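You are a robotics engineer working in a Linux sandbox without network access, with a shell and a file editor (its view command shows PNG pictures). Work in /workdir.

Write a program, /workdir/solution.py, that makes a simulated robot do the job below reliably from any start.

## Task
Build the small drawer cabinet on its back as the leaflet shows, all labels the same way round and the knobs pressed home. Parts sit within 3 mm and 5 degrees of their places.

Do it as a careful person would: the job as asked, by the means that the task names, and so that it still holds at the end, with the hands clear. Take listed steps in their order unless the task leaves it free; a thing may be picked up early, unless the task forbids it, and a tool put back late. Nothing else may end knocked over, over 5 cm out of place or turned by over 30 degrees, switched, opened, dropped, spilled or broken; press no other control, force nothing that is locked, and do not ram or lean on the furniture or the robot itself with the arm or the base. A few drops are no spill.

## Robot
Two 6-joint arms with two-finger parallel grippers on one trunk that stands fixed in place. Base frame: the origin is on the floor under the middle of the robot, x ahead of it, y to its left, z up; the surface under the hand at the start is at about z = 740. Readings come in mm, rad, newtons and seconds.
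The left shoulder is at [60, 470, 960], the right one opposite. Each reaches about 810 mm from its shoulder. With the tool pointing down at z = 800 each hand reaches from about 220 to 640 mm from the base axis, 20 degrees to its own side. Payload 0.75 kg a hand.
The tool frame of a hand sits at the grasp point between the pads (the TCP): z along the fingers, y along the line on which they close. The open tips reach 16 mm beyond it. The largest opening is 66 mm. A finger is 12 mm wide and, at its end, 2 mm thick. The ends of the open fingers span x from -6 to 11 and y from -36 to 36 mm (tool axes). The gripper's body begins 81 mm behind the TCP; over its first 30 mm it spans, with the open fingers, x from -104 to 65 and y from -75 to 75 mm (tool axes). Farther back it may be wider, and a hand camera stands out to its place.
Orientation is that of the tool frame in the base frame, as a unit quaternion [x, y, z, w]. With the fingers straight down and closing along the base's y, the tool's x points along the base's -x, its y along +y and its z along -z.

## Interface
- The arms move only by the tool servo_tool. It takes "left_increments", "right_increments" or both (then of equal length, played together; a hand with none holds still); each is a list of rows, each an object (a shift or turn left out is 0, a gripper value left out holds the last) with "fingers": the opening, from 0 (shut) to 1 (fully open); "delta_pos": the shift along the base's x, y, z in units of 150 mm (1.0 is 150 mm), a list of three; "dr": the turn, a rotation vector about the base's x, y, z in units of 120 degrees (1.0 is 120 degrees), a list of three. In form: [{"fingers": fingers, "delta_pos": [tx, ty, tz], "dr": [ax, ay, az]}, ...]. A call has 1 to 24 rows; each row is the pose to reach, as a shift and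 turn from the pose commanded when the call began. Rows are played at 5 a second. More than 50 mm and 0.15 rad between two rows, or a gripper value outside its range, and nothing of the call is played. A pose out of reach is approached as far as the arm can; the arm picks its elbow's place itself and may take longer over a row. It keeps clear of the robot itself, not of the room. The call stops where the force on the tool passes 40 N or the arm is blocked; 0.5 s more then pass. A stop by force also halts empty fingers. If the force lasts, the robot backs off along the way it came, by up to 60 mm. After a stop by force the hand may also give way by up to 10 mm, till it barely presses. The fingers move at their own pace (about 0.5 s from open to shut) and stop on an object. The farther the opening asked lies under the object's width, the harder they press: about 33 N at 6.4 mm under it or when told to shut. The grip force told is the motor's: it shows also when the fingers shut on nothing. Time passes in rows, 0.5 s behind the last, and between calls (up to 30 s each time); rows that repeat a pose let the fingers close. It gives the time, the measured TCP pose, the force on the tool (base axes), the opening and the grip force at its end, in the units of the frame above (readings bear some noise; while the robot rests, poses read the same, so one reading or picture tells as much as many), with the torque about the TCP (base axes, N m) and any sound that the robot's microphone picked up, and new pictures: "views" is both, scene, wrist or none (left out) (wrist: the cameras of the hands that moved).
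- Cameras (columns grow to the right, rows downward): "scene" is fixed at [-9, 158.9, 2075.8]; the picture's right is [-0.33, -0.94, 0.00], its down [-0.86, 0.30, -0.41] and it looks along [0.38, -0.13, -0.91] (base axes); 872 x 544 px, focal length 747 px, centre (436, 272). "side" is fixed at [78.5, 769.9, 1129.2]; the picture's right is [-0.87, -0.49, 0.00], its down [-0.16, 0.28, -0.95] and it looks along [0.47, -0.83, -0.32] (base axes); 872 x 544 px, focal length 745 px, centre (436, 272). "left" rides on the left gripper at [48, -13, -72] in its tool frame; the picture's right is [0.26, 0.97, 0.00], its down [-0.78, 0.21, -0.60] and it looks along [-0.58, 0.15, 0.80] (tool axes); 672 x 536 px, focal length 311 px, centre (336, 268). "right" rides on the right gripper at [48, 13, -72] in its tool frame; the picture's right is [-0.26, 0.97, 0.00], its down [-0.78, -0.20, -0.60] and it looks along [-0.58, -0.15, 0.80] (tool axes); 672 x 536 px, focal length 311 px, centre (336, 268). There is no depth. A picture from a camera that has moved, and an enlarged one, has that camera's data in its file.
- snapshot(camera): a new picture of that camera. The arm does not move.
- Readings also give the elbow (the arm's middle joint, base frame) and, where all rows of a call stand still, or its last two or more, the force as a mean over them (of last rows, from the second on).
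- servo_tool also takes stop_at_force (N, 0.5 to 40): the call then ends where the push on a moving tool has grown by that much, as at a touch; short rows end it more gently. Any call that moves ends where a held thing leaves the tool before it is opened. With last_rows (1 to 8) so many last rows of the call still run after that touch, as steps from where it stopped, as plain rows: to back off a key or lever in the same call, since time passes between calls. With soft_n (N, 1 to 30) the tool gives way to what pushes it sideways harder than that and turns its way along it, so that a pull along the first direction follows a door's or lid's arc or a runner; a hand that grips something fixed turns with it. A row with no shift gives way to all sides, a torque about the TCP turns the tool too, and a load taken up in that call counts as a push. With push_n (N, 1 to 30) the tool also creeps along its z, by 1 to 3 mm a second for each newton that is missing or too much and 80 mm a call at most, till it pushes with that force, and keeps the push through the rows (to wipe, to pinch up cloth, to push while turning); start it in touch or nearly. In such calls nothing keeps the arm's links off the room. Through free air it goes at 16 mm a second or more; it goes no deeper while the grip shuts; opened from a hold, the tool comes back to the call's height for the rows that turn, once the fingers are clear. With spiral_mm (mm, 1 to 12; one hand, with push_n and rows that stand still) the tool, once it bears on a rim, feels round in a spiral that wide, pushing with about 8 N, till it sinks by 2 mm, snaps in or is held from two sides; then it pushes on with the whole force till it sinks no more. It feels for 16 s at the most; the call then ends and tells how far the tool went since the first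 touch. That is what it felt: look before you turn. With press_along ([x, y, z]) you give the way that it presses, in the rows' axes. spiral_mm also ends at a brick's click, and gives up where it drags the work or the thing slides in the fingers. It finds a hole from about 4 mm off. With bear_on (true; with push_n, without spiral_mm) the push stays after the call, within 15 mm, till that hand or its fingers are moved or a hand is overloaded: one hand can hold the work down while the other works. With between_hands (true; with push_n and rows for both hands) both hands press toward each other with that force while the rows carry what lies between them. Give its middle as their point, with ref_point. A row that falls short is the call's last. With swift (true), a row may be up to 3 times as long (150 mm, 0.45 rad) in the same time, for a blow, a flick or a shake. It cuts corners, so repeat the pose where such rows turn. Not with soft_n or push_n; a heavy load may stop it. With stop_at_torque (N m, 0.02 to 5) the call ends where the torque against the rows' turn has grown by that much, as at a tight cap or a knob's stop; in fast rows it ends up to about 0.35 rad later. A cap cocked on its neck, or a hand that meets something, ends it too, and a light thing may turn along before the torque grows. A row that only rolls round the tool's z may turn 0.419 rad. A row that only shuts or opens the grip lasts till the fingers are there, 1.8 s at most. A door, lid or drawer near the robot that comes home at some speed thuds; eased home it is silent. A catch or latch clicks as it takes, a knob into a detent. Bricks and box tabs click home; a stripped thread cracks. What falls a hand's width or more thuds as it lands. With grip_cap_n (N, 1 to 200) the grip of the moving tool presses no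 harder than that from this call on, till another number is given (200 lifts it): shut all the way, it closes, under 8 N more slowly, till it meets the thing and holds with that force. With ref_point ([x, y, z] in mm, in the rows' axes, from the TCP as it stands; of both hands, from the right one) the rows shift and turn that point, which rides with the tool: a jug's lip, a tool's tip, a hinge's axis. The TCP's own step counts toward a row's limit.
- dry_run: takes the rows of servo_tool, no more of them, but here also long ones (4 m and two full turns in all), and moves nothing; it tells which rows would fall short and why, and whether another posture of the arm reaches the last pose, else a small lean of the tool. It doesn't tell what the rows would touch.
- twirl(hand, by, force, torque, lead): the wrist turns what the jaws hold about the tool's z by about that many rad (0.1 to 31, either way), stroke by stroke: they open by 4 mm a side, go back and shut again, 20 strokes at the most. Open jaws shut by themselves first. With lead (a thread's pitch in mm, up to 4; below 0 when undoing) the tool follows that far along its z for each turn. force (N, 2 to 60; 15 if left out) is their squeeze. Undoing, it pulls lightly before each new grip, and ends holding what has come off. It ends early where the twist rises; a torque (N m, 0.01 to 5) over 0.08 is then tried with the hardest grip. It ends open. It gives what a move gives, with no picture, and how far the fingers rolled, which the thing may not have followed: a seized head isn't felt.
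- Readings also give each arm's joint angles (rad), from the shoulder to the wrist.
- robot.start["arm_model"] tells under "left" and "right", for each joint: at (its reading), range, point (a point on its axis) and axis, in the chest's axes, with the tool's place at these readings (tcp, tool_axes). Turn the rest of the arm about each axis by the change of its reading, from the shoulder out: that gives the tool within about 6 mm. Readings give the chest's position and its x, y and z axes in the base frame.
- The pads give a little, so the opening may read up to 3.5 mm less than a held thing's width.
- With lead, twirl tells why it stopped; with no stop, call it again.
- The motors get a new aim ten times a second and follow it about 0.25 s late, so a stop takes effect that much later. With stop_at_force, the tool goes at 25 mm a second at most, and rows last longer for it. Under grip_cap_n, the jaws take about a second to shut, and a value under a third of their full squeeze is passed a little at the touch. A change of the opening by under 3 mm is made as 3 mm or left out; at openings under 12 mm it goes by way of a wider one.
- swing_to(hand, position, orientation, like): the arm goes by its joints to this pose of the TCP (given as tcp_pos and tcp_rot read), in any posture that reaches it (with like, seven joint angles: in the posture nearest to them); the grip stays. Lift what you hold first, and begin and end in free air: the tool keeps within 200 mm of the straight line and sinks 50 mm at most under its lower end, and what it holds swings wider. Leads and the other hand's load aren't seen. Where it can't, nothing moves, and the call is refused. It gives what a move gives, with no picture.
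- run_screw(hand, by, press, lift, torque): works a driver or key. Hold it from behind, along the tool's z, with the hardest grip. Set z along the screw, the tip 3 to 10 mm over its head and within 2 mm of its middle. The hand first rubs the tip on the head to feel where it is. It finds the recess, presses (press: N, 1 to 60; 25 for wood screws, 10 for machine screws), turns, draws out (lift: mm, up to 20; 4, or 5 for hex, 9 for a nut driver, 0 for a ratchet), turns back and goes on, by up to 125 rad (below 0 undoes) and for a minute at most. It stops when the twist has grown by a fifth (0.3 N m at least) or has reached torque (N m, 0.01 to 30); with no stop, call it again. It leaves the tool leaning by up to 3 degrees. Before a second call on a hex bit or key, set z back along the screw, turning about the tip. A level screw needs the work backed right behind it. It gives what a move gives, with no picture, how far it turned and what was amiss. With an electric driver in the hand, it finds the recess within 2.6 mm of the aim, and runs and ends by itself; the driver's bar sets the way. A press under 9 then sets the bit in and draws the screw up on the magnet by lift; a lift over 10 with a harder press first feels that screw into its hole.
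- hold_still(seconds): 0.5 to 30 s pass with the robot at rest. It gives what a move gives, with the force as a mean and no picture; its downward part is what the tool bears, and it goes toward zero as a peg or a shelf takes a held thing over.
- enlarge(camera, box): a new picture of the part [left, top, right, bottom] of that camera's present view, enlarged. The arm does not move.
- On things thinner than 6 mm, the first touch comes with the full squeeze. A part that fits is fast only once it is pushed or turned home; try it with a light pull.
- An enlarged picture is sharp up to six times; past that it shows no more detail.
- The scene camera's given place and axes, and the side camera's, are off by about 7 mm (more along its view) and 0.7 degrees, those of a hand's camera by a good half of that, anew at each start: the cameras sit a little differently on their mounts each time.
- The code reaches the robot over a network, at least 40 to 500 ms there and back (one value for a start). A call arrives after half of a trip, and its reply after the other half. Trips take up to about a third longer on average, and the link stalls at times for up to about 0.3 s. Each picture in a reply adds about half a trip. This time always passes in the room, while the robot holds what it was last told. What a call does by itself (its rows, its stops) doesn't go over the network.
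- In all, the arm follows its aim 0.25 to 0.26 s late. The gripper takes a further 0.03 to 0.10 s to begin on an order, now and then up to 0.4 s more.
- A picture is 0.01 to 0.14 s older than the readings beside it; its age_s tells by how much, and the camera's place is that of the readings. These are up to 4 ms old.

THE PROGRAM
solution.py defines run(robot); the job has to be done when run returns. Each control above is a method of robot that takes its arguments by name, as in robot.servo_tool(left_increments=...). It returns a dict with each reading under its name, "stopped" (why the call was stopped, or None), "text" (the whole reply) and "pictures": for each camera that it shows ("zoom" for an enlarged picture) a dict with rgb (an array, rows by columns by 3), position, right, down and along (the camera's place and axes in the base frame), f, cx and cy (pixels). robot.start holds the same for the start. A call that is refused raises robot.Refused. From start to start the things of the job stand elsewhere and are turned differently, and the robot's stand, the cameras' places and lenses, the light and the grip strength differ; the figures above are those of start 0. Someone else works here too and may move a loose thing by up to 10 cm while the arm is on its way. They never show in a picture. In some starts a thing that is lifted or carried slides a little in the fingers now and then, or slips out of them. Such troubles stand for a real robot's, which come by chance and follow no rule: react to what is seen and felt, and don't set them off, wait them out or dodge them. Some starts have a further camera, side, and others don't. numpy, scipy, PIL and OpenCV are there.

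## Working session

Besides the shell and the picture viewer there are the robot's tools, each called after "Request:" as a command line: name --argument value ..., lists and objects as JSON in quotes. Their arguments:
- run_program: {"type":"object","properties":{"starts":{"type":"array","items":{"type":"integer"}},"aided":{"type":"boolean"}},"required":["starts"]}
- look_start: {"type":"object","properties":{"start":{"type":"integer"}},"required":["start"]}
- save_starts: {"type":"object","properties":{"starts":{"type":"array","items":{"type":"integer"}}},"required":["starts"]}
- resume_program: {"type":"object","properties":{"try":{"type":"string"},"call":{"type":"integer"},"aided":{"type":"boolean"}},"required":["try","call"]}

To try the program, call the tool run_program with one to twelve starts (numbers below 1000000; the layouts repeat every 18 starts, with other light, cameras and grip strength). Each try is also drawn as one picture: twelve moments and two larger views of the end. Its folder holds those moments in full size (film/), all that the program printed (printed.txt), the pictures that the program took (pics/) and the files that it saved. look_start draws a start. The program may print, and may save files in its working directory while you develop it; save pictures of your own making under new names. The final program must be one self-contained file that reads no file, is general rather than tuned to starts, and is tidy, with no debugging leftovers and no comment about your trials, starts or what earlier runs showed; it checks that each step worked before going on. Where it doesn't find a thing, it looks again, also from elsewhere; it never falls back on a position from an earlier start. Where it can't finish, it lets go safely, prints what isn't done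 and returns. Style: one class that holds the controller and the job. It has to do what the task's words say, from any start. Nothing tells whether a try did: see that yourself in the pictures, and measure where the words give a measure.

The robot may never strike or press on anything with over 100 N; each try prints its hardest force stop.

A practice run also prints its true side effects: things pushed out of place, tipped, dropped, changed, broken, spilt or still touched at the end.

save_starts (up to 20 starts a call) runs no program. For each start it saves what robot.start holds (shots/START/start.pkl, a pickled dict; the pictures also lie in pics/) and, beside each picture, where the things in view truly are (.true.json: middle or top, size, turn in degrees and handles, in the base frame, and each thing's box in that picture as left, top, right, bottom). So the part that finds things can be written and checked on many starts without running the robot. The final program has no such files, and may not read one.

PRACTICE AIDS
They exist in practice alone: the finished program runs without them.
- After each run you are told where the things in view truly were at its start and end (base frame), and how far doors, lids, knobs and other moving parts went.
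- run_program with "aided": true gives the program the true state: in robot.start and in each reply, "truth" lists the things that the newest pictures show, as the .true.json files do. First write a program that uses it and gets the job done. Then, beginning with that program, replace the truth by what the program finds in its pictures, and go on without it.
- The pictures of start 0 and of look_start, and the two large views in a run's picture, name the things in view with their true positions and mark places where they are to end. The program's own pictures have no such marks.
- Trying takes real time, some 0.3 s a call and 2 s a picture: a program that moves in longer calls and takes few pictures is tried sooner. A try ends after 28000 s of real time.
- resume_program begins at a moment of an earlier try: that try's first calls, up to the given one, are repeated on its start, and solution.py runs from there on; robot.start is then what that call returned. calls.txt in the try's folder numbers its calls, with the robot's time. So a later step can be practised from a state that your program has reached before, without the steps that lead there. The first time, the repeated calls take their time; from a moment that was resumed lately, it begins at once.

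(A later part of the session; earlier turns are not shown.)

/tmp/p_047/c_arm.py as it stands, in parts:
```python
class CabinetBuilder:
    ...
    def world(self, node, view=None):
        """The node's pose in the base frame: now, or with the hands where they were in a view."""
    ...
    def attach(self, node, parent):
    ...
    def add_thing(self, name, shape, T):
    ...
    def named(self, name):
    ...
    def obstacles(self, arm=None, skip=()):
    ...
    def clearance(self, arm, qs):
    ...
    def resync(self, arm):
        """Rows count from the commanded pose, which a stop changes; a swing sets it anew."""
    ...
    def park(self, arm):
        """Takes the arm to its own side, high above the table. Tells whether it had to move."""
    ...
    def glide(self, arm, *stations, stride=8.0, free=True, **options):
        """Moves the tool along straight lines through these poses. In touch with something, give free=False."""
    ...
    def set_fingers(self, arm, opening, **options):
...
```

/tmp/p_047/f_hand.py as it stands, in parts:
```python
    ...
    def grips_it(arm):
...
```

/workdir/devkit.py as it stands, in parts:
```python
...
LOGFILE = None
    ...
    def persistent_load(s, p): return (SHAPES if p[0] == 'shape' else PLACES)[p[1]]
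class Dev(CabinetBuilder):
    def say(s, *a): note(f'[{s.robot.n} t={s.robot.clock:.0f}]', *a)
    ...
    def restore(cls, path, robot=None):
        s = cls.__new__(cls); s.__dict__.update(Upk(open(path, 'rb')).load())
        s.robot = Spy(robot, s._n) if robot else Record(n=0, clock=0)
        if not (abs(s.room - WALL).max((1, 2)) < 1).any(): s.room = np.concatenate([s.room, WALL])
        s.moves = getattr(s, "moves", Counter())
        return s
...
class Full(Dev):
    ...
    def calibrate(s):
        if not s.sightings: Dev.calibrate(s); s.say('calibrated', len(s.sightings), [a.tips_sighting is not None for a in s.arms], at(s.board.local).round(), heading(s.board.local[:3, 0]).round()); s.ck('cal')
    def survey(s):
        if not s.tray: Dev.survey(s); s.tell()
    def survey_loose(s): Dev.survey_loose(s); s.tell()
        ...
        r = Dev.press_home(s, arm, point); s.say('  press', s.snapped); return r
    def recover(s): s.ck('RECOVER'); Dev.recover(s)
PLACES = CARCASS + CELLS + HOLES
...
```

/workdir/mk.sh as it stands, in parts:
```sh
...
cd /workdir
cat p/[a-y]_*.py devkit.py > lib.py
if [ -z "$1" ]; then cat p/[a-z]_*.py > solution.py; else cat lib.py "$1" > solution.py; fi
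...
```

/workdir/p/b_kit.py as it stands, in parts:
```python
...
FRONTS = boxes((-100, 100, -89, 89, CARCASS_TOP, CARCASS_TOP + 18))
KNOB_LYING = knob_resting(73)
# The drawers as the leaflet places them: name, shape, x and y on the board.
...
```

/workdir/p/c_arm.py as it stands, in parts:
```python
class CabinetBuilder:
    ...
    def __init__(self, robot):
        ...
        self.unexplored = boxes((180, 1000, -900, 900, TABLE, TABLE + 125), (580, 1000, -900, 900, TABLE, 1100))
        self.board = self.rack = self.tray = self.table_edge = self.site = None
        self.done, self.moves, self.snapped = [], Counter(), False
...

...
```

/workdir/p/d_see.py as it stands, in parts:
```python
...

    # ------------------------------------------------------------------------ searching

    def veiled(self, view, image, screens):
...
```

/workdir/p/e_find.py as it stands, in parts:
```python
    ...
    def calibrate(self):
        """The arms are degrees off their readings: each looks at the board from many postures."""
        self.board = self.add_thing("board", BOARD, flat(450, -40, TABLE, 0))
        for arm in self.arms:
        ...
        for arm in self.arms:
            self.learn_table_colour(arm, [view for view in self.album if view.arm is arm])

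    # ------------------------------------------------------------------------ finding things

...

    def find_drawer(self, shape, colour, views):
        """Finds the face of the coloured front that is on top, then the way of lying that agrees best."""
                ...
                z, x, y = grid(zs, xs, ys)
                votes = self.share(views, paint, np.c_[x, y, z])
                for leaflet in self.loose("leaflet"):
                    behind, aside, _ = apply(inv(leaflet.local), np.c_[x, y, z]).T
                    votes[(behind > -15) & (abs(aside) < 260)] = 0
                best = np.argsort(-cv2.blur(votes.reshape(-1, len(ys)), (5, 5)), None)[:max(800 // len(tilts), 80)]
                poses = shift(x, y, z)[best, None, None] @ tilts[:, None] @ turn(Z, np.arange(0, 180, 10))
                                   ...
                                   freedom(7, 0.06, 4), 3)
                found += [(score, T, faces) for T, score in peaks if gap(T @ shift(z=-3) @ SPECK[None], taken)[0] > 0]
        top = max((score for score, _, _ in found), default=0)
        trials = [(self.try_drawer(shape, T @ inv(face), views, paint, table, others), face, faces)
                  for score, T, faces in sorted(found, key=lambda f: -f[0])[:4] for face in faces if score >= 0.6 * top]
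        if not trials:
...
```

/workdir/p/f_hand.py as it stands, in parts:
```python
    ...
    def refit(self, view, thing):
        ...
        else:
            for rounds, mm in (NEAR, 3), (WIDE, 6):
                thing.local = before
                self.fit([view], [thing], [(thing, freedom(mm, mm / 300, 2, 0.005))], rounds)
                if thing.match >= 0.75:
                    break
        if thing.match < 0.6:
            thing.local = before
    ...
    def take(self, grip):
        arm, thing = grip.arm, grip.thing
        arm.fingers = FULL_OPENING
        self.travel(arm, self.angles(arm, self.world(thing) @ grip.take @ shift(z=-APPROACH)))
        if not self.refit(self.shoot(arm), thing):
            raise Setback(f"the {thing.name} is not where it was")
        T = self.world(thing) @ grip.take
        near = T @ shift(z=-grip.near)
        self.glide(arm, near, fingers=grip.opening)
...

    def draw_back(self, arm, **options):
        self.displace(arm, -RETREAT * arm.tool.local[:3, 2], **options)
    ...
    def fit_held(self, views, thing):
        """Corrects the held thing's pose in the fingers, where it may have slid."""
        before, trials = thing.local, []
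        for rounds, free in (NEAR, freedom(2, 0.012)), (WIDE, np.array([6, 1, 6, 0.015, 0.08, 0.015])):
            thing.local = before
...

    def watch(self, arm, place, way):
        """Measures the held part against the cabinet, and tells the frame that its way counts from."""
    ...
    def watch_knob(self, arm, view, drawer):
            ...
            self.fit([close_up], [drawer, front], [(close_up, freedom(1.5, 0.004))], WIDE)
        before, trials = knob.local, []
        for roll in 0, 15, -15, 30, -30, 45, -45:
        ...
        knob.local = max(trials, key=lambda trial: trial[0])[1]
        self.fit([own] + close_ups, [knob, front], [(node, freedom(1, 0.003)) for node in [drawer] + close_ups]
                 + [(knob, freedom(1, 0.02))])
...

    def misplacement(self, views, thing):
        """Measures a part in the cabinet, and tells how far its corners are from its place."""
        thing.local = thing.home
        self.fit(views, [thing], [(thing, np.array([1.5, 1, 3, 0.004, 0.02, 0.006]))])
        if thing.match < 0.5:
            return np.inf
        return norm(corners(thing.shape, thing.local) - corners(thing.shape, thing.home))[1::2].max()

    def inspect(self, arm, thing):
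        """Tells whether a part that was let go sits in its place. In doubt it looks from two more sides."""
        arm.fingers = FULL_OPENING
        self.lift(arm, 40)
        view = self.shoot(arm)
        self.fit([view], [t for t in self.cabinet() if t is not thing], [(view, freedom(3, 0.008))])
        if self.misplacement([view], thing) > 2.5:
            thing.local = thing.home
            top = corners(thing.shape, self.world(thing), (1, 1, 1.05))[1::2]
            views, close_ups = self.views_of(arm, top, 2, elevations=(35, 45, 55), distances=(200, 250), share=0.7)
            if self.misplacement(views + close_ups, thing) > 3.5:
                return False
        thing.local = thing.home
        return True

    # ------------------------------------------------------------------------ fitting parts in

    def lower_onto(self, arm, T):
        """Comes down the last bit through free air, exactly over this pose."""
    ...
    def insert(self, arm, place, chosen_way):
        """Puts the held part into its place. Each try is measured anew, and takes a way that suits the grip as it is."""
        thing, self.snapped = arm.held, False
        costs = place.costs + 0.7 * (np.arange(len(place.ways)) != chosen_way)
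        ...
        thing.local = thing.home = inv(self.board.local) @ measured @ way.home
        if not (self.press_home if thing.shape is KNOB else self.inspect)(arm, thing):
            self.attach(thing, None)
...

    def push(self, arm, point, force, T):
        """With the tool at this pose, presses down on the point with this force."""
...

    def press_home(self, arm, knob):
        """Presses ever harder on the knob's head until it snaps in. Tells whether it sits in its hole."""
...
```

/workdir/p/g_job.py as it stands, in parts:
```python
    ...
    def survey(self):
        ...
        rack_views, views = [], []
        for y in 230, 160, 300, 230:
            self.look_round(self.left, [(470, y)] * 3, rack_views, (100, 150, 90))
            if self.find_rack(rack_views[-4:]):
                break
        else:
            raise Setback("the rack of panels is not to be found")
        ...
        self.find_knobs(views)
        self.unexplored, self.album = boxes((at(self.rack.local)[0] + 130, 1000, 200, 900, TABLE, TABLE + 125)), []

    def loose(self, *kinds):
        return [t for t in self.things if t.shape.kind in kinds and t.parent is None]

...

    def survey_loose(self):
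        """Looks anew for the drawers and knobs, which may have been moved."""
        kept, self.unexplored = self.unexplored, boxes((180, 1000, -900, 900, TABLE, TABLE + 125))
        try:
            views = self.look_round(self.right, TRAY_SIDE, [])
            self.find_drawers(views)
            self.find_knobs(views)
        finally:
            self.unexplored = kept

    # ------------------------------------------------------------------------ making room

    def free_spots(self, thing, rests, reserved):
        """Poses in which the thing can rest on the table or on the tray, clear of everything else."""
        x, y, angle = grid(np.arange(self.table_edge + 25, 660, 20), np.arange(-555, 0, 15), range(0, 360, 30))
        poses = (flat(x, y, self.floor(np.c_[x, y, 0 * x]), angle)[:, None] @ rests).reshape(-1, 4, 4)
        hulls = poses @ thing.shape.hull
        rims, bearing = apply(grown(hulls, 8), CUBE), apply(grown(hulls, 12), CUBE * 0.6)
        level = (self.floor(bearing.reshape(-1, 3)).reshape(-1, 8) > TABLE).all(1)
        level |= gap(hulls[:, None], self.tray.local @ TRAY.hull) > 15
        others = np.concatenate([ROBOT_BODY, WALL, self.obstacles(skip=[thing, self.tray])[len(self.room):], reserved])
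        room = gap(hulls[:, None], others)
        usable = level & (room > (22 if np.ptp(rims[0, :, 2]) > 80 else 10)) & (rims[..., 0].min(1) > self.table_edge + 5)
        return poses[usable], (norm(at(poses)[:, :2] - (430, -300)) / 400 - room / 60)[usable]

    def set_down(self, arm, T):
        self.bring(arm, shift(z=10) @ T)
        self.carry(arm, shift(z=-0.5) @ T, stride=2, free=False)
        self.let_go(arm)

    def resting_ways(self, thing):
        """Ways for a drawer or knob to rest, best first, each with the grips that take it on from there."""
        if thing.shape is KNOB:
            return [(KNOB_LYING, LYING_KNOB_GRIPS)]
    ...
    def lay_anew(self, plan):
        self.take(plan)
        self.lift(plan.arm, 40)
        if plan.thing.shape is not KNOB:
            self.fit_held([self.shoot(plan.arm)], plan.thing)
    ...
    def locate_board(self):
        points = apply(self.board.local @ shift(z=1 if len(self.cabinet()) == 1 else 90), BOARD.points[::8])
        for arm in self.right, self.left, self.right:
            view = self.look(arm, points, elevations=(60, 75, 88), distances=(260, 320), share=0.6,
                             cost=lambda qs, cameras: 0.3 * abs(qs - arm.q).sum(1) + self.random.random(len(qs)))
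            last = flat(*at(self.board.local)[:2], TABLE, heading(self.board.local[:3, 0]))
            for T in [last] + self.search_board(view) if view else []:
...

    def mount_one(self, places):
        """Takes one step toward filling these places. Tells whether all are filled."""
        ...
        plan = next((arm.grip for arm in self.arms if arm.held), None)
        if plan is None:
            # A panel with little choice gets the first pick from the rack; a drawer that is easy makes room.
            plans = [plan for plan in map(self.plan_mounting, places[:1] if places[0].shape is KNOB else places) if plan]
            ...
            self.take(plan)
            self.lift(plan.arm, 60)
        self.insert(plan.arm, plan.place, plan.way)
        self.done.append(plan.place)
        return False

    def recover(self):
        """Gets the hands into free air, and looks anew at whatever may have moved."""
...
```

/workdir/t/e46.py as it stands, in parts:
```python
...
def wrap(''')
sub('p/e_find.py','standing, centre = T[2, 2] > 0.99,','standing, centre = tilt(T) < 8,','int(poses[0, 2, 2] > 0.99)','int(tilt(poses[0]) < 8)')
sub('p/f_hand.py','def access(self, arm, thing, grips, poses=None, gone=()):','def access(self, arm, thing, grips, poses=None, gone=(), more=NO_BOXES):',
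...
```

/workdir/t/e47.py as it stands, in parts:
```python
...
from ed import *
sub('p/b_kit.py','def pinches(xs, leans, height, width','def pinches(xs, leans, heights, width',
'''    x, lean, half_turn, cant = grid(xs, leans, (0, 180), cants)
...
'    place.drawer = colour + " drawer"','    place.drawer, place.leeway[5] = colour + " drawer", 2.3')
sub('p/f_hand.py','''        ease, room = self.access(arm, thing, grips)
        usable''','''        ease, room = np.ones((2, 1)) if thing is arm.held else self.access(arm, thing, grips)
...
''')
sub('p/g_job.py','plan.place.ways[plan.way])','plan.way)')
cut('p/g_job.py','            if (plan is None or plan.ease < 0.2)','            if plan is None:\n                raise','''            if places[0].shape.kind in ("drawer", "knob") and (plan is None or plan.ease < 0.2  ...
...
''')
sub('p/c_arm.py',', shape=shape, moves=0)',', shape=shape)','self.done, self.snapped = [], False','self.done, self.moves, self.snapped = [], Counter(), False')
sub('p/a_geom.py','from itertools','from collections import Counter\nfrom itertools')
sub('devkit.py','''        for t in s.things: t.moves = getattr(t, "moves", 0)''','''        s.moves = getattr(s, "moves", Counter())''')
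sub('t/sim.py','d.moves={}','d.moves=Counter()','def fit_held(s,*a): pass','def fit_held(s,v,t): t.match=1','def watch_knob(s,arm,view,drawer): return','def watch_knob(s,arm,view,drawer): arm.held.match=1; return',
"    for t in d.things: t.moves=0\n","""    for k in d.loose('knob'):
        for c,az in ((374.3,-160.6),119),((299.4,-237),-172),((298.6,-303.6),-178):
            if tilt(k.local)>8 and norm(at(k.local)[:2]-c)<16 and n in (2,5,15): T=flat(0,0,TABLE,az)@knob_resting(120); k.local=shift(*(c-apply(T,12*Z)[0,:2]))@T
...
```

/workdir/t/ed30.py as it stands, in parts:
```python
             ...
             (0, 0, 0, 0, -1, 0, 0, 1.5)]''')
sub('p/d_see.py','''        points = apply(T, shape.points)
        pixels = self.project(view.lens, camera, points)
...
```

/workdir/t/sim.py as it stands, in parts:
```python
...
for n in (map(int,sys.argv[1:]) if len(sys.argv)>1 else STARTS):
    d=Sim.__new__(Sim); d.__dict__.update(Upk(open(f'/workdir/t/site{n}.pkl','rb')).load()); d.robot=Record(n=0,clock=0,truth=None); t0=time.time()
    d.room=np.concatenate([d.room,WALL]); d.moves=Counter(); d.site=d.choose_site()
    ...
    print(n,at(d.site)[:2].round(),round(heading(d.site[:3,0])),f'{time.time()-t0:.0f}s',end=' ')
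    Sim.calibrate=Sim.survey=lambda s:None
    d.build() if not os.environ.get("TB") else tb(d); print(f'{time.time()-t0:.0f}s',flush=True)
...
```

```bash
cd /workdir && cp -r p /tmp/p_048pre && cat > t/e48.py <<'EOF'
import sys; sys.path.insert(0,'/workdir/t')
from ed import *
# ---- arm
sub('p/c_arm.py', "self.board = self.rack = self.tray = self.table_edge = self.site = None",
    "self.board = self.rack = self.tray = self.table_edge = self.site = self.last_grip = self.botched = None")
# ---- see: a fit from several starts
sub('p/d_see.py', "    # ------------------------------------------------------------------------ searching\n",
'''    def best_fit(self, views, thing, starts, enough):
        """Fits a thing from one start after the other (pose, freedom, rounds) till it matches well; keeps the best."""
        trials = []
        for thing.local, free, rounds in starts:
            self.fit(views, [thing], [(thing, free)], rounds)
            trials.append((thing.match, thing.local))
            if thing.match > enough:
                break
        thing.match, thing.local = max(trials, key=lambda trial: trial[0])

    # ------------------------------------------------------------------------ searching
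''')
# ---- find
sub('p/e_find.py', 'self.board = self.add_thing("board", BOARD, flat(450, -40, TABLE, 0))',
    'self.board = self.board or self.add_thing("board", BOARD, flat(450, -40, TABLE, 0))',
'''            self.learn_table_colour(arm, [view for view in self.album if view.arm is arm])
''','''            self.learn_table_colour(arm, [view for view in self.album if view.arm is arm])
        return True
''',
'''                votes = self.share(views, paint, np.c_[x, y, z])
                for leaflet in self.loose("leaflet"):
                    behind, aside, _ = apply(inv(leaflet.local), np.c_[x, y, z]).T
                    votes[(behind > -15) & (abs(aside) < 260)] = 0
''','''                votes = self.share(views, paint, np.c_[x, y, z]) * self.off_leaflet(np.c_[x, y, z])
''',
'''                found += [(score, T, faces) for T, score in peaks if gap(T @ shift(z=-3) @ SPECK[None], taken)[0] > 0]
''','''                found += [(score, T, faces) for T, score in peaks
                          if gap(T @ shift(z=-3) @ SPECK[None], taken)[0] > 0 and self.off_leaflet(at(T))[0]]
''',
'''    def find_drawer(self, shape, colour, views):''','''    def off_leaflet(self, points):
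        """Which points lie neither on the leaflet, which shows drawers too, nor behind it."""
        leaflet = self.named("leaflet")
        behind, aside, _ = apply(inv(leaflet.local if leaflet else shift(1000)), points).T
        return (behind < -15) | (abs(aside) > 260)

    def find_drawer(self, shape, colour, views):''',
'[:4] for face in faces if score >= 0.6 * top]','[:5] for face in faces if score >= 0.55 * top]')
# ---- hand
sub('p/f_hand.py','''            for rounds, mm in (NEAR, 3), (WIDE, 6):
                thing.local = before
                self.fit([view], [thing], [(thing, freedom(mm, mm / 300, 2, 0.005))], rounds)
                if thing.match >= 0.75:
                    break
''','''            self.best_fit([view], thing, [(before, freedom(3, 0.01, 2, 0.005), NEAR),
                                          (before, freedom(6, 0.02, 2, 0.005), WIDE)], 0.75)
''',
'''        arm, thing = grip.arm, grip.thing
        arm.fingers = FULL_OPENING
''','''        arm, thing, self.last_grip = grip.arm, grip.thing, grip
        arm.fingers, grip.origin = FULL_OPENING, thing.local
''',
'''        T = self.world(thing) @ grip.take
        near =''','''        grip.origin, T = thing.local, thing.local @ grip.take
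        near =''',
'''    def draw_back(self''','''    def lift_clear(self, arm, height, **options):
        """Lifts the load by this much, and further while it is still among other things."""
        self.lift(arm, height, **options)
        for _ in range(3):
            if gap(self.world(arm.held) @ arm.held.shape.hull[None], self.obstacles(arm))[0] < 2:
                self.lift(arm, 25, **options)

    def draw_back(self''')
cut('p/f_hand.py','        before, trials = thing.local, []\n        for rounds, free in','    def watch(self','''        self.best_fit(views, thing, [(thing.local, freedom(2, 0.012), NEAR),
                                     (thing.local, np.array([6, 1, 6, 0.015, 0.08, 0.015]), WIDE)], 0.85)

''')
cut('p/f_hand.py','        before, trials = knob.local, []','        self.fit([own] + close_ups, [knob, front]','''        rolled = knob.local @ shift(z=19) @ turn(Y, np.array([0, 15, -15, 30, -30, 45, -45])) @ shift(z=-19)
        self.best_fit([own] + close_ups, knob, [(T, freedom(2.5, 0.05), WIDE) for T in rolled], 0.75)
''')
cut('p/f_hand.py','    def misplacement(self','    # ------------------------------------------------------------------------ fitting parts in','''    def misplacement(self, views, thing):
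        """Measures a part in the cabinet, and tells how far its top corners are from its place."""
        starts = [(thing.home, np.array([1.5, 1, 3, 0.004, 0.02, 0.006]), NEAR)]
        if thing.shape is not KNOB:
            starts += [(shift(z=z) @ thing.home, np.array([2, 2, 6, 0.03, 0.05, 0.01]), WIDE) for z in (8, 22)]
        self.best_fit(views, thing, starts, 0.7)
        if thing.match < 0.5:
            return np.inf
        return norm(corners(thing.shape, thing.local) - corners(thing.shape, thing.home))[1::2].max()

    def inspect(self, arm, thing, at_hand=True):
        """How far a part is from its place: as the hand that just left it sees it, and in doubt from two more sides."""
        arm.fingers = FULL_OPENING
        if at_hand:
            self.lift(arm, 40)
            view = self.shoot(arm)
            self.fit([view], [t for t in self.cabinet() if t is not thing], [(view, freedom(3, 0.008))])
            miss = self.misplacement([view], thing)
            if miss < 2.5:
                return miss
            thing.local = thing.home if miss > 30 else thing.local
        top = corners(thing.shape, self.world(thing), (1, 1, 1.05))[1::2]
        views, close_ups = self.views_of(arm, top, 2, elevations=(35, 45, 55), distances=(200, 250), share=0.7)
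        return self.misplacement(views + close_ups, thing)

''')
cut('p/f_hand.py','        if not (self.press_home if thing.shape is KNOB','    def push(self','''        self.secure(arm, thing, place)

    def secure(self, arm, thing, place, at_hand=True):
        """Sees to it that a part that was let go at its place sits there."""
        if (self.press_home(arm, thing) if thing.shape is KNOB else self.press_down(arm, thing, at_hand)):
            thing.local = thing.home
            self.done.append(place)
            return
        self.botched = place
        self.attach(thing, None)
        raise Setback(f"the {thing.name} does not sit in its place")

''')
sub('p/f_hand.py','thing, self.snapped = arm.held, False','thing, self.snapped, self.botched = arm.held, False, None')
cut('p/f_hand.py','    def press_home(self',None,'''    def press(self, arm, point, forces, way_down=0.0):
        """Presses on the point with one force after the other, until something snaps in or the fingers slip off."""
        T = shift(z=-way_down) @ self.poise(arm, point)
        try:
            for force in forces:
                self.push(arm, point - way_down * Z, force, T)
                miss = at(arm.tool.local) - at(T)
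                if self.snapped or norm(miss * (1, 1, miss[2] < 0)) > 7:
                    break
        except Setback as setback:
            print(f"In pressing, {setback}.")
        self.glide(arm, shift(z=12) @ arm.tool.local, stride=5, free=False)
        self.lift(arm, 30)

    def press_down(self, arm, thing, at_hand):
        """Presses on the higher end of a part that stands proud of its place. Tells whether it sits there."""
        miss, self.snapped = self.inspect(arm, thing, at_hand), False
        ends = np.outer((-0.3, 0, 0.3), X) * thing.shape.size[0] + (0, 0, thing.shape.size[2])
        for _ in range(2):
            rises = (apply(thing.local, ends) - apply(thing.home, ends))[:, 2]
            if not 2.8 < miss < 30 or rises.max() < 1.5:
                break
            k = rises.argmax()
            self.press(arm, apply(self.world(thing), ends[k])[0], (1, 5, 10), rises[k])
            thing.local = thing.home
            miss = self.inspect(arm, thing)
        return miss < 3.5

    def press_home(self, arm, knob):
        """Presses ever harder on the knob's head until it snaps in. Tells whether it sits in its hole."""
        for _ in range(3):
            self.press(arm, apply(self.world(knob), 24 * Z)[0], (2, 8, 13, 18, 22, 26, 30, 34))
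            if self.snapped or self.inspect(arm, knob) > 3.5:
                return self.snapped
            knob.local = knob.home
        print("A knob sits in its hole, but was not heard to snap in.")
        return True
''')
# ---- job
sub('p/g_job.py','''        for y in 230, 160, 300, 230:
            self.look_round(self.left, [(470, y)] * 3, rack_views, (100, 150, 90))
            if self.find_rack(rack_views[-4:]):
                break
''','''        self.things = [self.board]
        for y in 230, 160, 300, 230:
            self.look_round(self.left, [(470, y)] * 3, rack_views, (100, 150, 90))
            if self.find_rack(rack_views[-4:]):
                break
''',
'''TABLE, TABLE + 125)), []

    def loose''','''TABLE, TABLE + 125)), []
        return True

    def loose''')
cut('p/g_job.py','    def survey_loose(self','    # ------------------------------------------------------------------------ making room','''    def survey_loose(self):
        """Looks anew for the drawers and knobs, which may have been moved or have fallen onto the cabinet."""
        kept, self.unexplored = self.unexplored, boxes((180, 1000, -900, 900, TABLE, TABLE + 125))
        spots = TRAY_SIDE
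        if not self.unfilled(CARCASS):
            self.unexplored = np.concatenate([self.unexplored, self.board.local @ OVER_CABINET])
            spots = [at(self.board.local)[:2]] * 3 + TRAY_SIDE
        try:
            views, before = self.look_round(self.right, spots, []), self.tray.local
            self.fit(views, [self.tray], [(self.tray, freedom(5, 0.02, 0.5, 0.001))], WIDE)
            self.tray.local = self.tray.local if self.tray.match > 0.6 else before
            self.find_drawers(views)
            self.find_knobs(views)
        finally:
            self.unexplored = kept

    def find_panel(self, grip):
        """Looks for a panel where it was last known, in its place, and where it was taken from."""
        thing, home = grip.thing, self.board.local @ grip.place.ways[grip.way].home
        nearest_first = sorted([home, grip.origin], key=lambda T: norm(at(T) - at(thing.local)))
        last = thing.local
        for T in nearest_first:
            thing.local = T
            top = corners(thing.shape, T, (1, 1, 1.3))[1::2]
            views = self.views_of(self.left, top, 3, elevations=(40, 55, 70), distances=(250, 300), share=0.7)[0]
            guesses = [last] * bool(norm(at(T) - at(last)) < 40) + list(shift(z=np.array([0, 15, 35])) @ T)
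            self.best_fit(views, thing, [(guess, freedom(5, 0.04), WIDE) for guess in guesses], 0.85)
            if thing.match > 0.7:
                return
        thing.local = last
        raise Setback(f"the {thing.name} is not to be found")

''')
sub('p/g_job.py','''        self.lift(plan.arm, 40)
''','''        self.lift_clear(plan.arm, 40)
''',
'''        for arm in self.right, self.left, self.right:
            view = self.look(arm, points, elevations=(60, 75, 88), distances=(260, 320), share=0.6,
                             cost=lambda qs, cameras: 0.3 * abs(qs - arm.q).sum(1) + self.random.random(len(qs)))
''','''        for arm in [arm for arm in (self.right, self.left) if not arm.held] * 2:
            view = self.look(arm, points, elevations=(60, 75, 88), distances=(260, 320), share=0.6,
                             cost=lambda qs, cameras: 0.3 * abs(qs - arm.q).sum(1) + self.random.random(len(qs)))
''',
'''    def mount_one(self, places):''','''    def adopt(self, place):
        """Secures a part that has dropped into this place by itself. Tells whether there is one."""
        for thing, way in product(self.candidates(place) if place is not self.botched else [], place.ways):
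            local = inv(self.board.local) @ thing.local
            miss = abs(corners(thing.shape, local) - corners(thing.shape, way.home)).max(0)
            if (miss < (8, 8, 25)).all():
                self.attach(thing, self.board)
                thing.home, self.snapped = local if thing.shape is KNOB else way.home, False
                self.secure(self.right if self.unfilled(CELLS + HOLES)[0] is not CELLS[0] or place in () else self.left, thing, place, at_hand=False)
                return True
        return False

    def mount_one(self, places):''',
'self.right if self.unfilled(CELLS + HOLES)[0] is not CELLS[0] or place in () else self.left','self.left if self.unfilled(CARCASS) else self.right',
'''        if plan is None:
            # A panel with''','''        if plan is None and any(map(self.adopt, places)):
            return False
        if plan is None:
            # A panel with''',
'''            self.lift(plan.arm, 60)
        self.insert(plan.arm, plan.place, plan.way)
        self.done.append(plan.place)
''','''            self.lift_clear(plan.arm, 60)
        self.insert(plan.arm, plan.place, plan.way)
''')
cut('p/g_job.py','    def recover(self',None,'''    def check_cabinet(self):
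        """Looks whether all panels and drawers still sit in their places, and presses down any that have come up."""
        arm, parts = self.left if self.unfilled(CELLS) else self.right, self.cabinet()[1:]
        arm.fingers = FULL_OPENING
        views, _ = self.views_of(arm, corners(BOARD, self.board.local @ shift(z=90))[1::2], 3,
                                 elevations=(45, 60, 75), distances=(230, 280), share=0.7)
        for thing in parts:
            if self.misplacement(views, thing) > 3 and not self.press_down(arm, thing, at_hand=False):
                print(f"The {thing.name} does not seem to sit in its place.")
            thing.local = thing.home
        return True

    def free_hand(self, arm, keep):
        """Gets a hand into free air. It may keep a part that it is to mount and still holds well; others it puts back."""
        if not arm.in_step:
            self.resync(arm)
        low = self.clearance(arm, arm.q[None])[0] < 20
        if arm.held and (arm.opening < 1.5 or arm.held is self.board):
            self.let_go(arm)
            self.lift(arm, 50)
        elif arm.held:
            self.lift_clear(arm, 30 * low, stride=4, free=False)
            if not (keep and self.grips_it(arm) and hasattr(arm.grip, "place")):
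                self.set_down(arm, arm.grip.origin)
        elif low:
            self.set_fingers(arm, max(arm.opening, arm.grip.opening if arm.grip else 0))
            self.draw_back(arm, free=False)
        arm.fingers = 0 if arm.held else FULL_OPENING

    def recover(self, setbacks):
        """Frees the hands, and looks anew at whatever may have moved. After some setbacks a drawer or knob is gripped anew."""
        for arm in self.arms:
            self.free_hand(arm, keep=bool(self.unfilled(CARCASS)) or setbacks % 2)
        if self.table_edge is None:
            return
        self.locate_board()
        grip = self.last_grip
        if any(arm.held for arm in self.arms):
            return
        if grip and grip.thing.shape.kind not in ("board", "drawer", "knob") and grip.thing.parent is None:
            self.find_panel(grip)
        elif self.unfilled(CARCASS) is None or True:
            self.survey_loose()

    def persist(self, step, *arguments):
        """Repeats a step until it tells that it is through; after a setback it looks again and goes on."""
        setbacks, troubled, done = 0, False, len(self.done)
        for _ in range(60):
            try:
                if troubled:
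                    self.recover(setbacks)
                troubled = False
                if step(*arguments):
                    return
            except (Setback, self.robot.Refused) as setback:
                print(f"Setback: {setback}.")
                setbacks, troubled, done = 1 + setbacks * (done == len(self.done)), True, len(self.done)
                if setbacks > 5:
                    raise Setback("too many setbacks in a row")
        raise Setback("the work does not get on")

    def build(self):
        try:
            for step in self.calibrate, self.survey, self.place_board:
                self.persist(step)
            for places in CARCASS[:2], CARCASS[2:4], CARCASS[4:5], CARCASS[5:6], CARCASS[6:], CELLS, HOLES:
                self.persist(self.mount_one, places)
            self.persist(self.check_cabinet)
        except Setback as setback:
            print(f"Stopped: {setback}.")
            print("Not mounted:", ", ".join(place.name for place in self.unfilled(CARCASS + CELLS + HOLES)) or "nothing")
        for arm in self.arms:
            try:
                self.free_hand(arm, keep=False)
                self.park(arm)
            except (Setback, self.robot.Refused) as setback:
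                print(f"In clearing the hands, {setback}.")
''')
sub('p/g_job.py','        elif self.unfilled(CARCASS) is None or True:\n','        else:\n')
sub('p/b_kit.py','KNOB_LYING = knob','OVER_CABINET = boxes((-115, 115, -105, 105, 0, CARCASS_TOP + 90))\nKNOB_LYING = knob')
sub('devkit.py',"if not s.sightings: Dev.calibrate(s); s.say(","if hasattr(s.right, 'table_hue'): return True\n        Dev.calibrate(s); s.say(",
    "heading(s.board.local[:3, 0]).round()); s.ck('cal')","heading(s.board.local[:3, 0]).round()); s.ck('cal'); return True",
    "if not s.tray: Dev.survey(s); s.tell()","if s.table_edge is None: Dev.survey(s); s.tell()\n        return True",
    "def recover(s): s.ck('RECOVER'); Dev.recover(s)","""def recover(s, n): s.ck('RECOVER'); Dev.recover(s, n)
    def find_panel(s, g):
        try: Dev.find_panel(s, g)
        finally: s.say('  find_panel', round(g.thing.match, 2), at(g.thing.local).round(), tilt(g.thing.local).round())
    def press(s, arm, point, forces, *a): s.say('  pressing', point.round(), a); Dev.press(s, arm, point, forces, *a)
    def check_cabinet(s): s.ck('check'); return Dev.check_cabinet(s)""",
    's.moves = getattr(s, "moves", Counter())','s.moves = getattr(s, "moves", Counter()); s.botched = getattr(s, "botched", None); s.last_grip = getattr(s, "last_grip", None)',
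    "s.robot = Spy(robot, s._n) if robot else Record(n=0, clock=0)","s.robot = Spy(robot, s._n) if robot else Record(n=0, clock=0, Refused=KeyError)",
    "class Dev(CabinetBuilder):","import builtins\ndef print(*a, **k):\n    builtins.print(*a, **k)\n    if LOGFILE and 'file' not in k: note('!!', *a)\nclass Dev(CabinetBuilder):")
sub('t/sim.py',"d.robot=Record(n=0,clock=0,truth=None)","d.robot=Record(n=0,clock=0,truth=None,Refused=KeyError); d.botched=d.last_grip=None","Sim.survey=lambda s:None","Sim.survey=lambda s:True")
EOF
python t/e48.py && ./mk.sh x/full.py && grep -n "def insert" -A32 p/f_hand.py | tail -16; time python t/stray.py
```

```text
282-            self.lift(arm, (at(board @ way.poses[0]) - at(self.world(thing)))[2], stride=4, free=False)
283-        else:
284-            raise Setback(f"the {thing.name} does not go in")
285-        self.let_go(arm, self.board)
286-        thing.local = thing.home = inv(self.board.local) @ measured @ way.home
287-        self.secure(arm, thing, place)
288-
289-    def secure(self, arm, thing, place, at_hand=True):
290-        """Sees to it that a part that was let go at its place sits there."""
291-        if (self.press_home(arm, thing) if thing.shape is KNOB else self.press_down(arm, thing, at_hand)):
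292-            thing.local = thing.home
293-            self.done.append(place)
294-            return
295-        self.botched = place
296-        self.attach(thing, None)
297-        raise Setback(f"the {thing.name} does not sit in its place")
red [[ 686. -330.  763.]] 90.0 0.93 1197 496 10
green [[316.  39. 864.]] 89.0 0.92 187 45 8
yellow [[356. -70. 860.]] 60.0 0.84 313 148 7
wide [[ 470. -435.  795.]] 0.0 0.94 1227 281 6
blue [[ 788. -214.  777.]] 88.0 0.37 -538 12 10
MB 279
real	0m41.503s
user	0m46.589s
sys	0m0.780s
```

```bash
cd /workdir && cat > t/e49.py <<'EOF'
import sys; sys.path.insert(0,'/workdir/t')
from ed import *
cut('p/f_hand.py','        self.let_go(arm, self.board)\n','    def push(self','''        thing.place, thing.home = place, inv(self.board.local) @ measured @ way.home
        self.let_go(arm, self.board)
        thing.local = thing.home
        self.secure(arm, thing)

    def secure(self, arm, thing, at_hand=True):
        """Sees to it that a part that was let go at its place sits there."""
        if not (self.press_home(arm, thing) if thing.shape is KNOB else self.press_down(arm, thing, at_hand)):
            self.botched = thing.place
            raise Setback(f"the {thing.name} does not sit in its place")
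        thing.local = thing.home
        self.done.append(thing.place)

''')
sub('p/g_job.py','thing.home, self.snapped = local if thing.shape is KNOB else way.home, False','thing.place, thing.home, self.snapped = place, local if thing.shape is KNOB else way.home, False',
 'self.right, thing, place, at_hand=False)','self.right, thing, at_hand=False)',
 '''        self.locate_board()
        grip = self.last_grip
''','''        for thing in self.things:
            if thing.parent is self.board and self.unfilled([thing.place]):
                self.attach(thing, None)
        self.locate_board()
        grip = self.last_grip
''')
sub('devkit.py','        return s\n    def draw','''        for t in s.things:
            if t.parent is s.board and not hasattr(t, 'place'): t.place = s.done[0]
        return s
    def draw''')
EOF
python t/e49.py && ./mk.sh x/full.py && (timeout 500 python t/sim.py 0 5 9 > t/simA.txt 2>&1 & timeout 500 python t/sim.py 11 16 7 > t/simB.txt 2>&1; wait; cat t/simA.txt t/simB.txt | uniq | cut -c1-700)
```

```text
0 [356.  22.] -100 16s knob*:r3.1/0 ->(382,-396) board*:r1.2/15 side:l1.7/15 side:l2.0/0 plain:l2.0/20 plain:l2.2/1 plain:l1.7/0 slotte:l2.1/5 uprigh:l1.7/10 wide d:r1.8/5 blue d:r1.8/0 yellow:r1.8/5 green:r1.5/15 red dr*:r4.8/0 ->(437,-300) red dr:r1.4/20 knob:r2.0/0 knob:r1.8/15 knob:r2.0/0 knob:r1.4/30 knob:r1.2/46 33s
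5 [310.  22.] -90 12s knob*:r3.1/0 ->(400,-495) board*:l1.7/8 side:l1.6/15 side:l2.0/0 plain:l2.2/5 plain:l2.2/1 plain:l1.7/0 slotte:l2.1/0 uprigh:l1.7/10 blue d:r1.9/0 yellow:r1.8/0 green:r1.6/15 wide d:r1.6/5 red dr:r1.3/15 knob:r1.8/0 knob:r1.8/15 knob:r1.6/15 knob:r1.2/46 knob*:r2.5/0 ->(416,-307) knob:r1.1/46 29s
9 [356.  22.] -100 14s board*:l0.9/8 side:l1.7/10 side:l2.0/0 plain:l2.0/20 plain:l2.2/0 plain:l1.7/0 slotte:l2.1/5 uprigh:l1.7/10 blue d:r1.8/0 yellow:r1.8/5 wide d:r1.6/0 green:r0.7/10 red dr*:r4.4/20 ->(437,-300) red dr:r1.4/25 knob:r2.0/0 knob:r1.8/15 knob:r2.1/0 knob:r1.5/30 knob:r2.0/0 31s
MB 129
11 [408.  22.] -100 10s board*:r1.9/0 side:l1.2/15 side:l2.0/0 plain:l1.6/35 plain:l2.2/0 plain:l1.7/5 slotte:l2.0/15 uprigh:l1.7/10 yellow:r1.7/10 wide d:r1.4/5 green:r1.3/25 blue d*:r4.7/10 ->(457,-285) blue d:r1.8/5 red dr*:r4.1/20 ->(477,-226) red dr*:r4.0/60 ->(457,-241) red dr*:r3.7/50 ->(457,-226) red dr*:r3.9/60 ->(457,-226) red dr*:r3.9/60 ->(499,-338) red dr*:r3.9/60 ->(515,-307) red dr*:r3.7/90 ->(459,-293) red dr*:r3.9/0 ->(439,-278) Setback: no red drawer can be taken up.
Setback: no red drawer can be taken up.
Stopped: too many setbacks in a row.
Not mounted: red drawer, knob, knob, knob, knob, knob
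92s
16 [310.  22.] -90 12s board*:r0.3/15 side:l1.6/15 side:l2.0/0 plain:l2.2/5 plain:l2.2/0 plain:l1.7/0 slotte:l2.1/0 uprigh:l1.7/10 blue d:r1.9/0 yellow:r1.9/0 wide d:r1.7/1 green:r1.6/15 red dr:r1.5/7 knob:r2.1/0 knob:r1.9/15 knob:r1.8/15 knob:r1.7/15 knob:r1.5/15 23s
7 [368.  30.] -100 16s knob*:r3.1/0 ->(486,-315) board*:r1.3/0 side:l1.7/15 side:l2.0/0 plain:l2.0/20 plain:l2.2/0 plain:l1.7/0 slotte:l2.1/5 uprigh:l1.7/10 wide d:r1.7/5 yellow:r1.7/5 blue d:r1.5/0 green:r1.4/20 red dr*:r4.5/10 ->(437,-240) red dr:r1.1/25 knob:r1.9/15 knob:r1.5/30 knob:r2.1/0 knob:r1.4/30 knob:r1.2/46 28s
MB 210
```

```bash
cd /workdir && cat > t/d11.py <<'EOF'
import sys; sys.path.insert(0,'/workdir')
from lib import *
for n in map(int,sys.argv[1:]):
    d=Dev.restore(f't/site{n}.pkl'); d.site=d.choose_site()
    print(n,'edge',d.table_edge,'site',at(d.site).round(),heading(d.site[:3,0]).round(),'rack',at(d.rack.local).round(),heading(d.rack.local[:3,0]).round(),'tray',at(d.tray.local).round())
    for place in CELLS:
        W=d.site@np.array([w.poses for w in place.ways])
        tools=W[:,None]@place.grips.holds[:,None]
        full=np.concatenate([tools,tools[...,-1:,:,:]@shift(z=-RETREAT)],-3)
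        for arm in d.arms:
            e=d.ease_along(arm,d.angles(arm,tools)).max(0); e2=d.ease_along(arm,d.angles(arm,full)).max(0); c=place.grips.cost
            print('  ',place.name,arm.name,[ (round(float(e[c<m].max()),2),round(float(e2[c<m].max()),2)) for m in (0.1,0.25,0.35,9)])
EOF
python t/d11.py 11 1 10 12
```

```text
11 edge 292.0 site [408.  22. 740.] -100.0 rack [507. 275. 739.] 1.0 tray [ 501. -300.  740.]
   wide drawer left [(1.0, 1.0), (1.0, 1.0), (1.0, 1.0), (1.0, 1.0)]
   wide drawer right [(1.0, 1.0), (1.0, 1.0), (1.0, 1.0), (1.0, 1.0)]
   green drawer left [(1.0, 1.0), (1.0, 1.0), (1.0, 1.0), (1.0, 1.0)]
   green drawer right [(-0.32, -0.32), (0.72, 0.72), (0.92, 0.92), (1.0, 1.0)]
   blue drawer left [(0.63, 0.63), (1.0, 1.0), (1.0, 1.0), (1.0, 1.0)]
   blue drawer right [(1.0, 1.0), (1.0, 1.0), (1.0, 1.0), (1.0, 1.0)]
   red drawer left [(0.81, 0.81), (1.0, 1.0), (1.0, 1.0), (1.0, 1.0)]
   red drawer right [(-0.65, -0.65), (0.03, 0.03), (0.48, 0.48), (0.85, 0.85)]
   yellow drawer left [(-0.66, -0.66), (0.18, 0.18), (0.47, 0.47), (0.79, 0.79)]
   yellow drawer right [(1.0, 1.0), (1.0, 1.0), (1.0, 1.0), (1.0, 1.0)]
1 edge 200.0 site [322. -58. 740.] -10.0 rack [430. 178. 739.] -5.0 tray [ 409. -395.  740.]
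   wide drawer left [(-0.66, -0.66), (-0.66, -0.66), (-0.66, -0.66), (-0.66, -0.66)]
   wide drawer right [(1.0, 1.0), (1.0, 1.0), (1.0, 1.0), (1.0, 1.0)]
   green drawer left [(-0.66, -0.66), (0.11, 0.11), (0.38, 0.38), (0.66, 0.66)]
   green drawer right [(1.0, 1.0), (1.0, 1.0), (1.0, 1.0), (1.0, 1.0)]
   blue drawer left [(-0.66, -0.66), (-0.66, -0.66), (-0.66, -0.66), (-0.66, -0.66)]
   blue drawer right [(1.0, 1.0), (1.0, 1.0), (1.0, 1.0), (1.0, 1.0)]
   red drawer left [(0.8, 0.8), (1.0, 1.0), (1.0, 1.0), (1.0, 1.0)]
   red drawer right [(1.0, 1.0), (1.0, 1.0), (1.0, 1.0), (1.0, 1.0)]
   yellow drawer left [(-0.66, -0.66), (0.34, 0.34), (0.62, 0.62), (0.93, 0.93)]
   yellow drawer right [(1.0, 1.0), (1.0, 1.0), (1.0, 1.0), (1.0, 1.0)]
10 edge 304.0 site [372. -26. 740.] -110.0 rack [527. 216. 741.] -1.0 tray [ 508. -364.  740.]
   wide drawer left [(1.0, 1.0), (1.0, 1.0), (1.0, 1.0), (1.0, 1.0)]
   wide drawer right [(1.0, 1.0), (1.0, 1.0), (1.0, 1.0), (1.0, 1.0)]
   green drawer left [(1.0, 1.0), (1.0, 1.0), (1.0, 1.0), (1.0, 1.0)]
   green drawer right [(1.0, 1.0), (1.0, 1.0), (1.0, 1.0), (1.0, 1.0)]
   blue drawer left [(0.14, 0.14), (0.73, 0.73), (0.93, 0.93), (1.0, 1.0)]
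   blue drawer right [(1.0, 1.0), (1.0, 1.0), (1.0, 1.0), (1.0, 1.0)]
   red drawer left [(0.19, 0.19), (0.64, 0.64), (0.8, 0.8), (1.0, 1.0)]
   red drawer right [(0.79, 0.79), (1.0, 1.0), (1.0, 1.0), (1.0, 1.0)]
   yellow drawer left [(-0.58, -0.58), (-0.58, -0.58), (-0.58, -0.58), (0.21, 0.21)]
   yellow drawer right [(1.0, 1.0), (1.0, 1.0), (1.0, 1.0), (1.0, 1.0)]
12 edge 292.0 site [360. -18. 740.] -110.0 rack [513. 226. 738.] -0.0 tray [ 511. -351.  740.]
   wide drawer left [(1.0, 1.0), (1.0, 1.0), (1.0, 1.0), (1.0, 1.0)]
   wide drawer right [(1.0, 1.0), (1.0, 1.0), (1.0, 1.0), (1.0, 1.0)]
   green drawer left [(1.0, 1.0), (1.0, 1.0), (1.0, 1.0), (1.0, 1.0)]
   green drawer right [(1.0, 1.0), (1.0, 1.0), (1.0, 1.0), (1.0, 1.0)]
   blue drawer left [(0.46, 0.46), (0.91, 0.91), (1.0, 1.0), (1.0, 1.0)]
   blue drawer right [(1.0, 1.0), (1.0, 1.0), (1.0, 1.0), (1.0, 1.0)]
   red drawer left [(0.51, 0.51), (0.85, 0.85), (0.99, 0.99), (1.0, 1.0)]
   red drawer right [(0.79, 0.79), (1.0, 1.0), (1.0, 1.0), (1.0, 1.0)]
   yellow drawer left [(-0.66, -0.66), (-0.32, -0.32), (0.14, 0.14), (0.52, 0.52)]
   yellow drawer right [(1.0, 1.0), (1.0, 1.0), (1.0, 1.0), (1.0, 1.0)]
```

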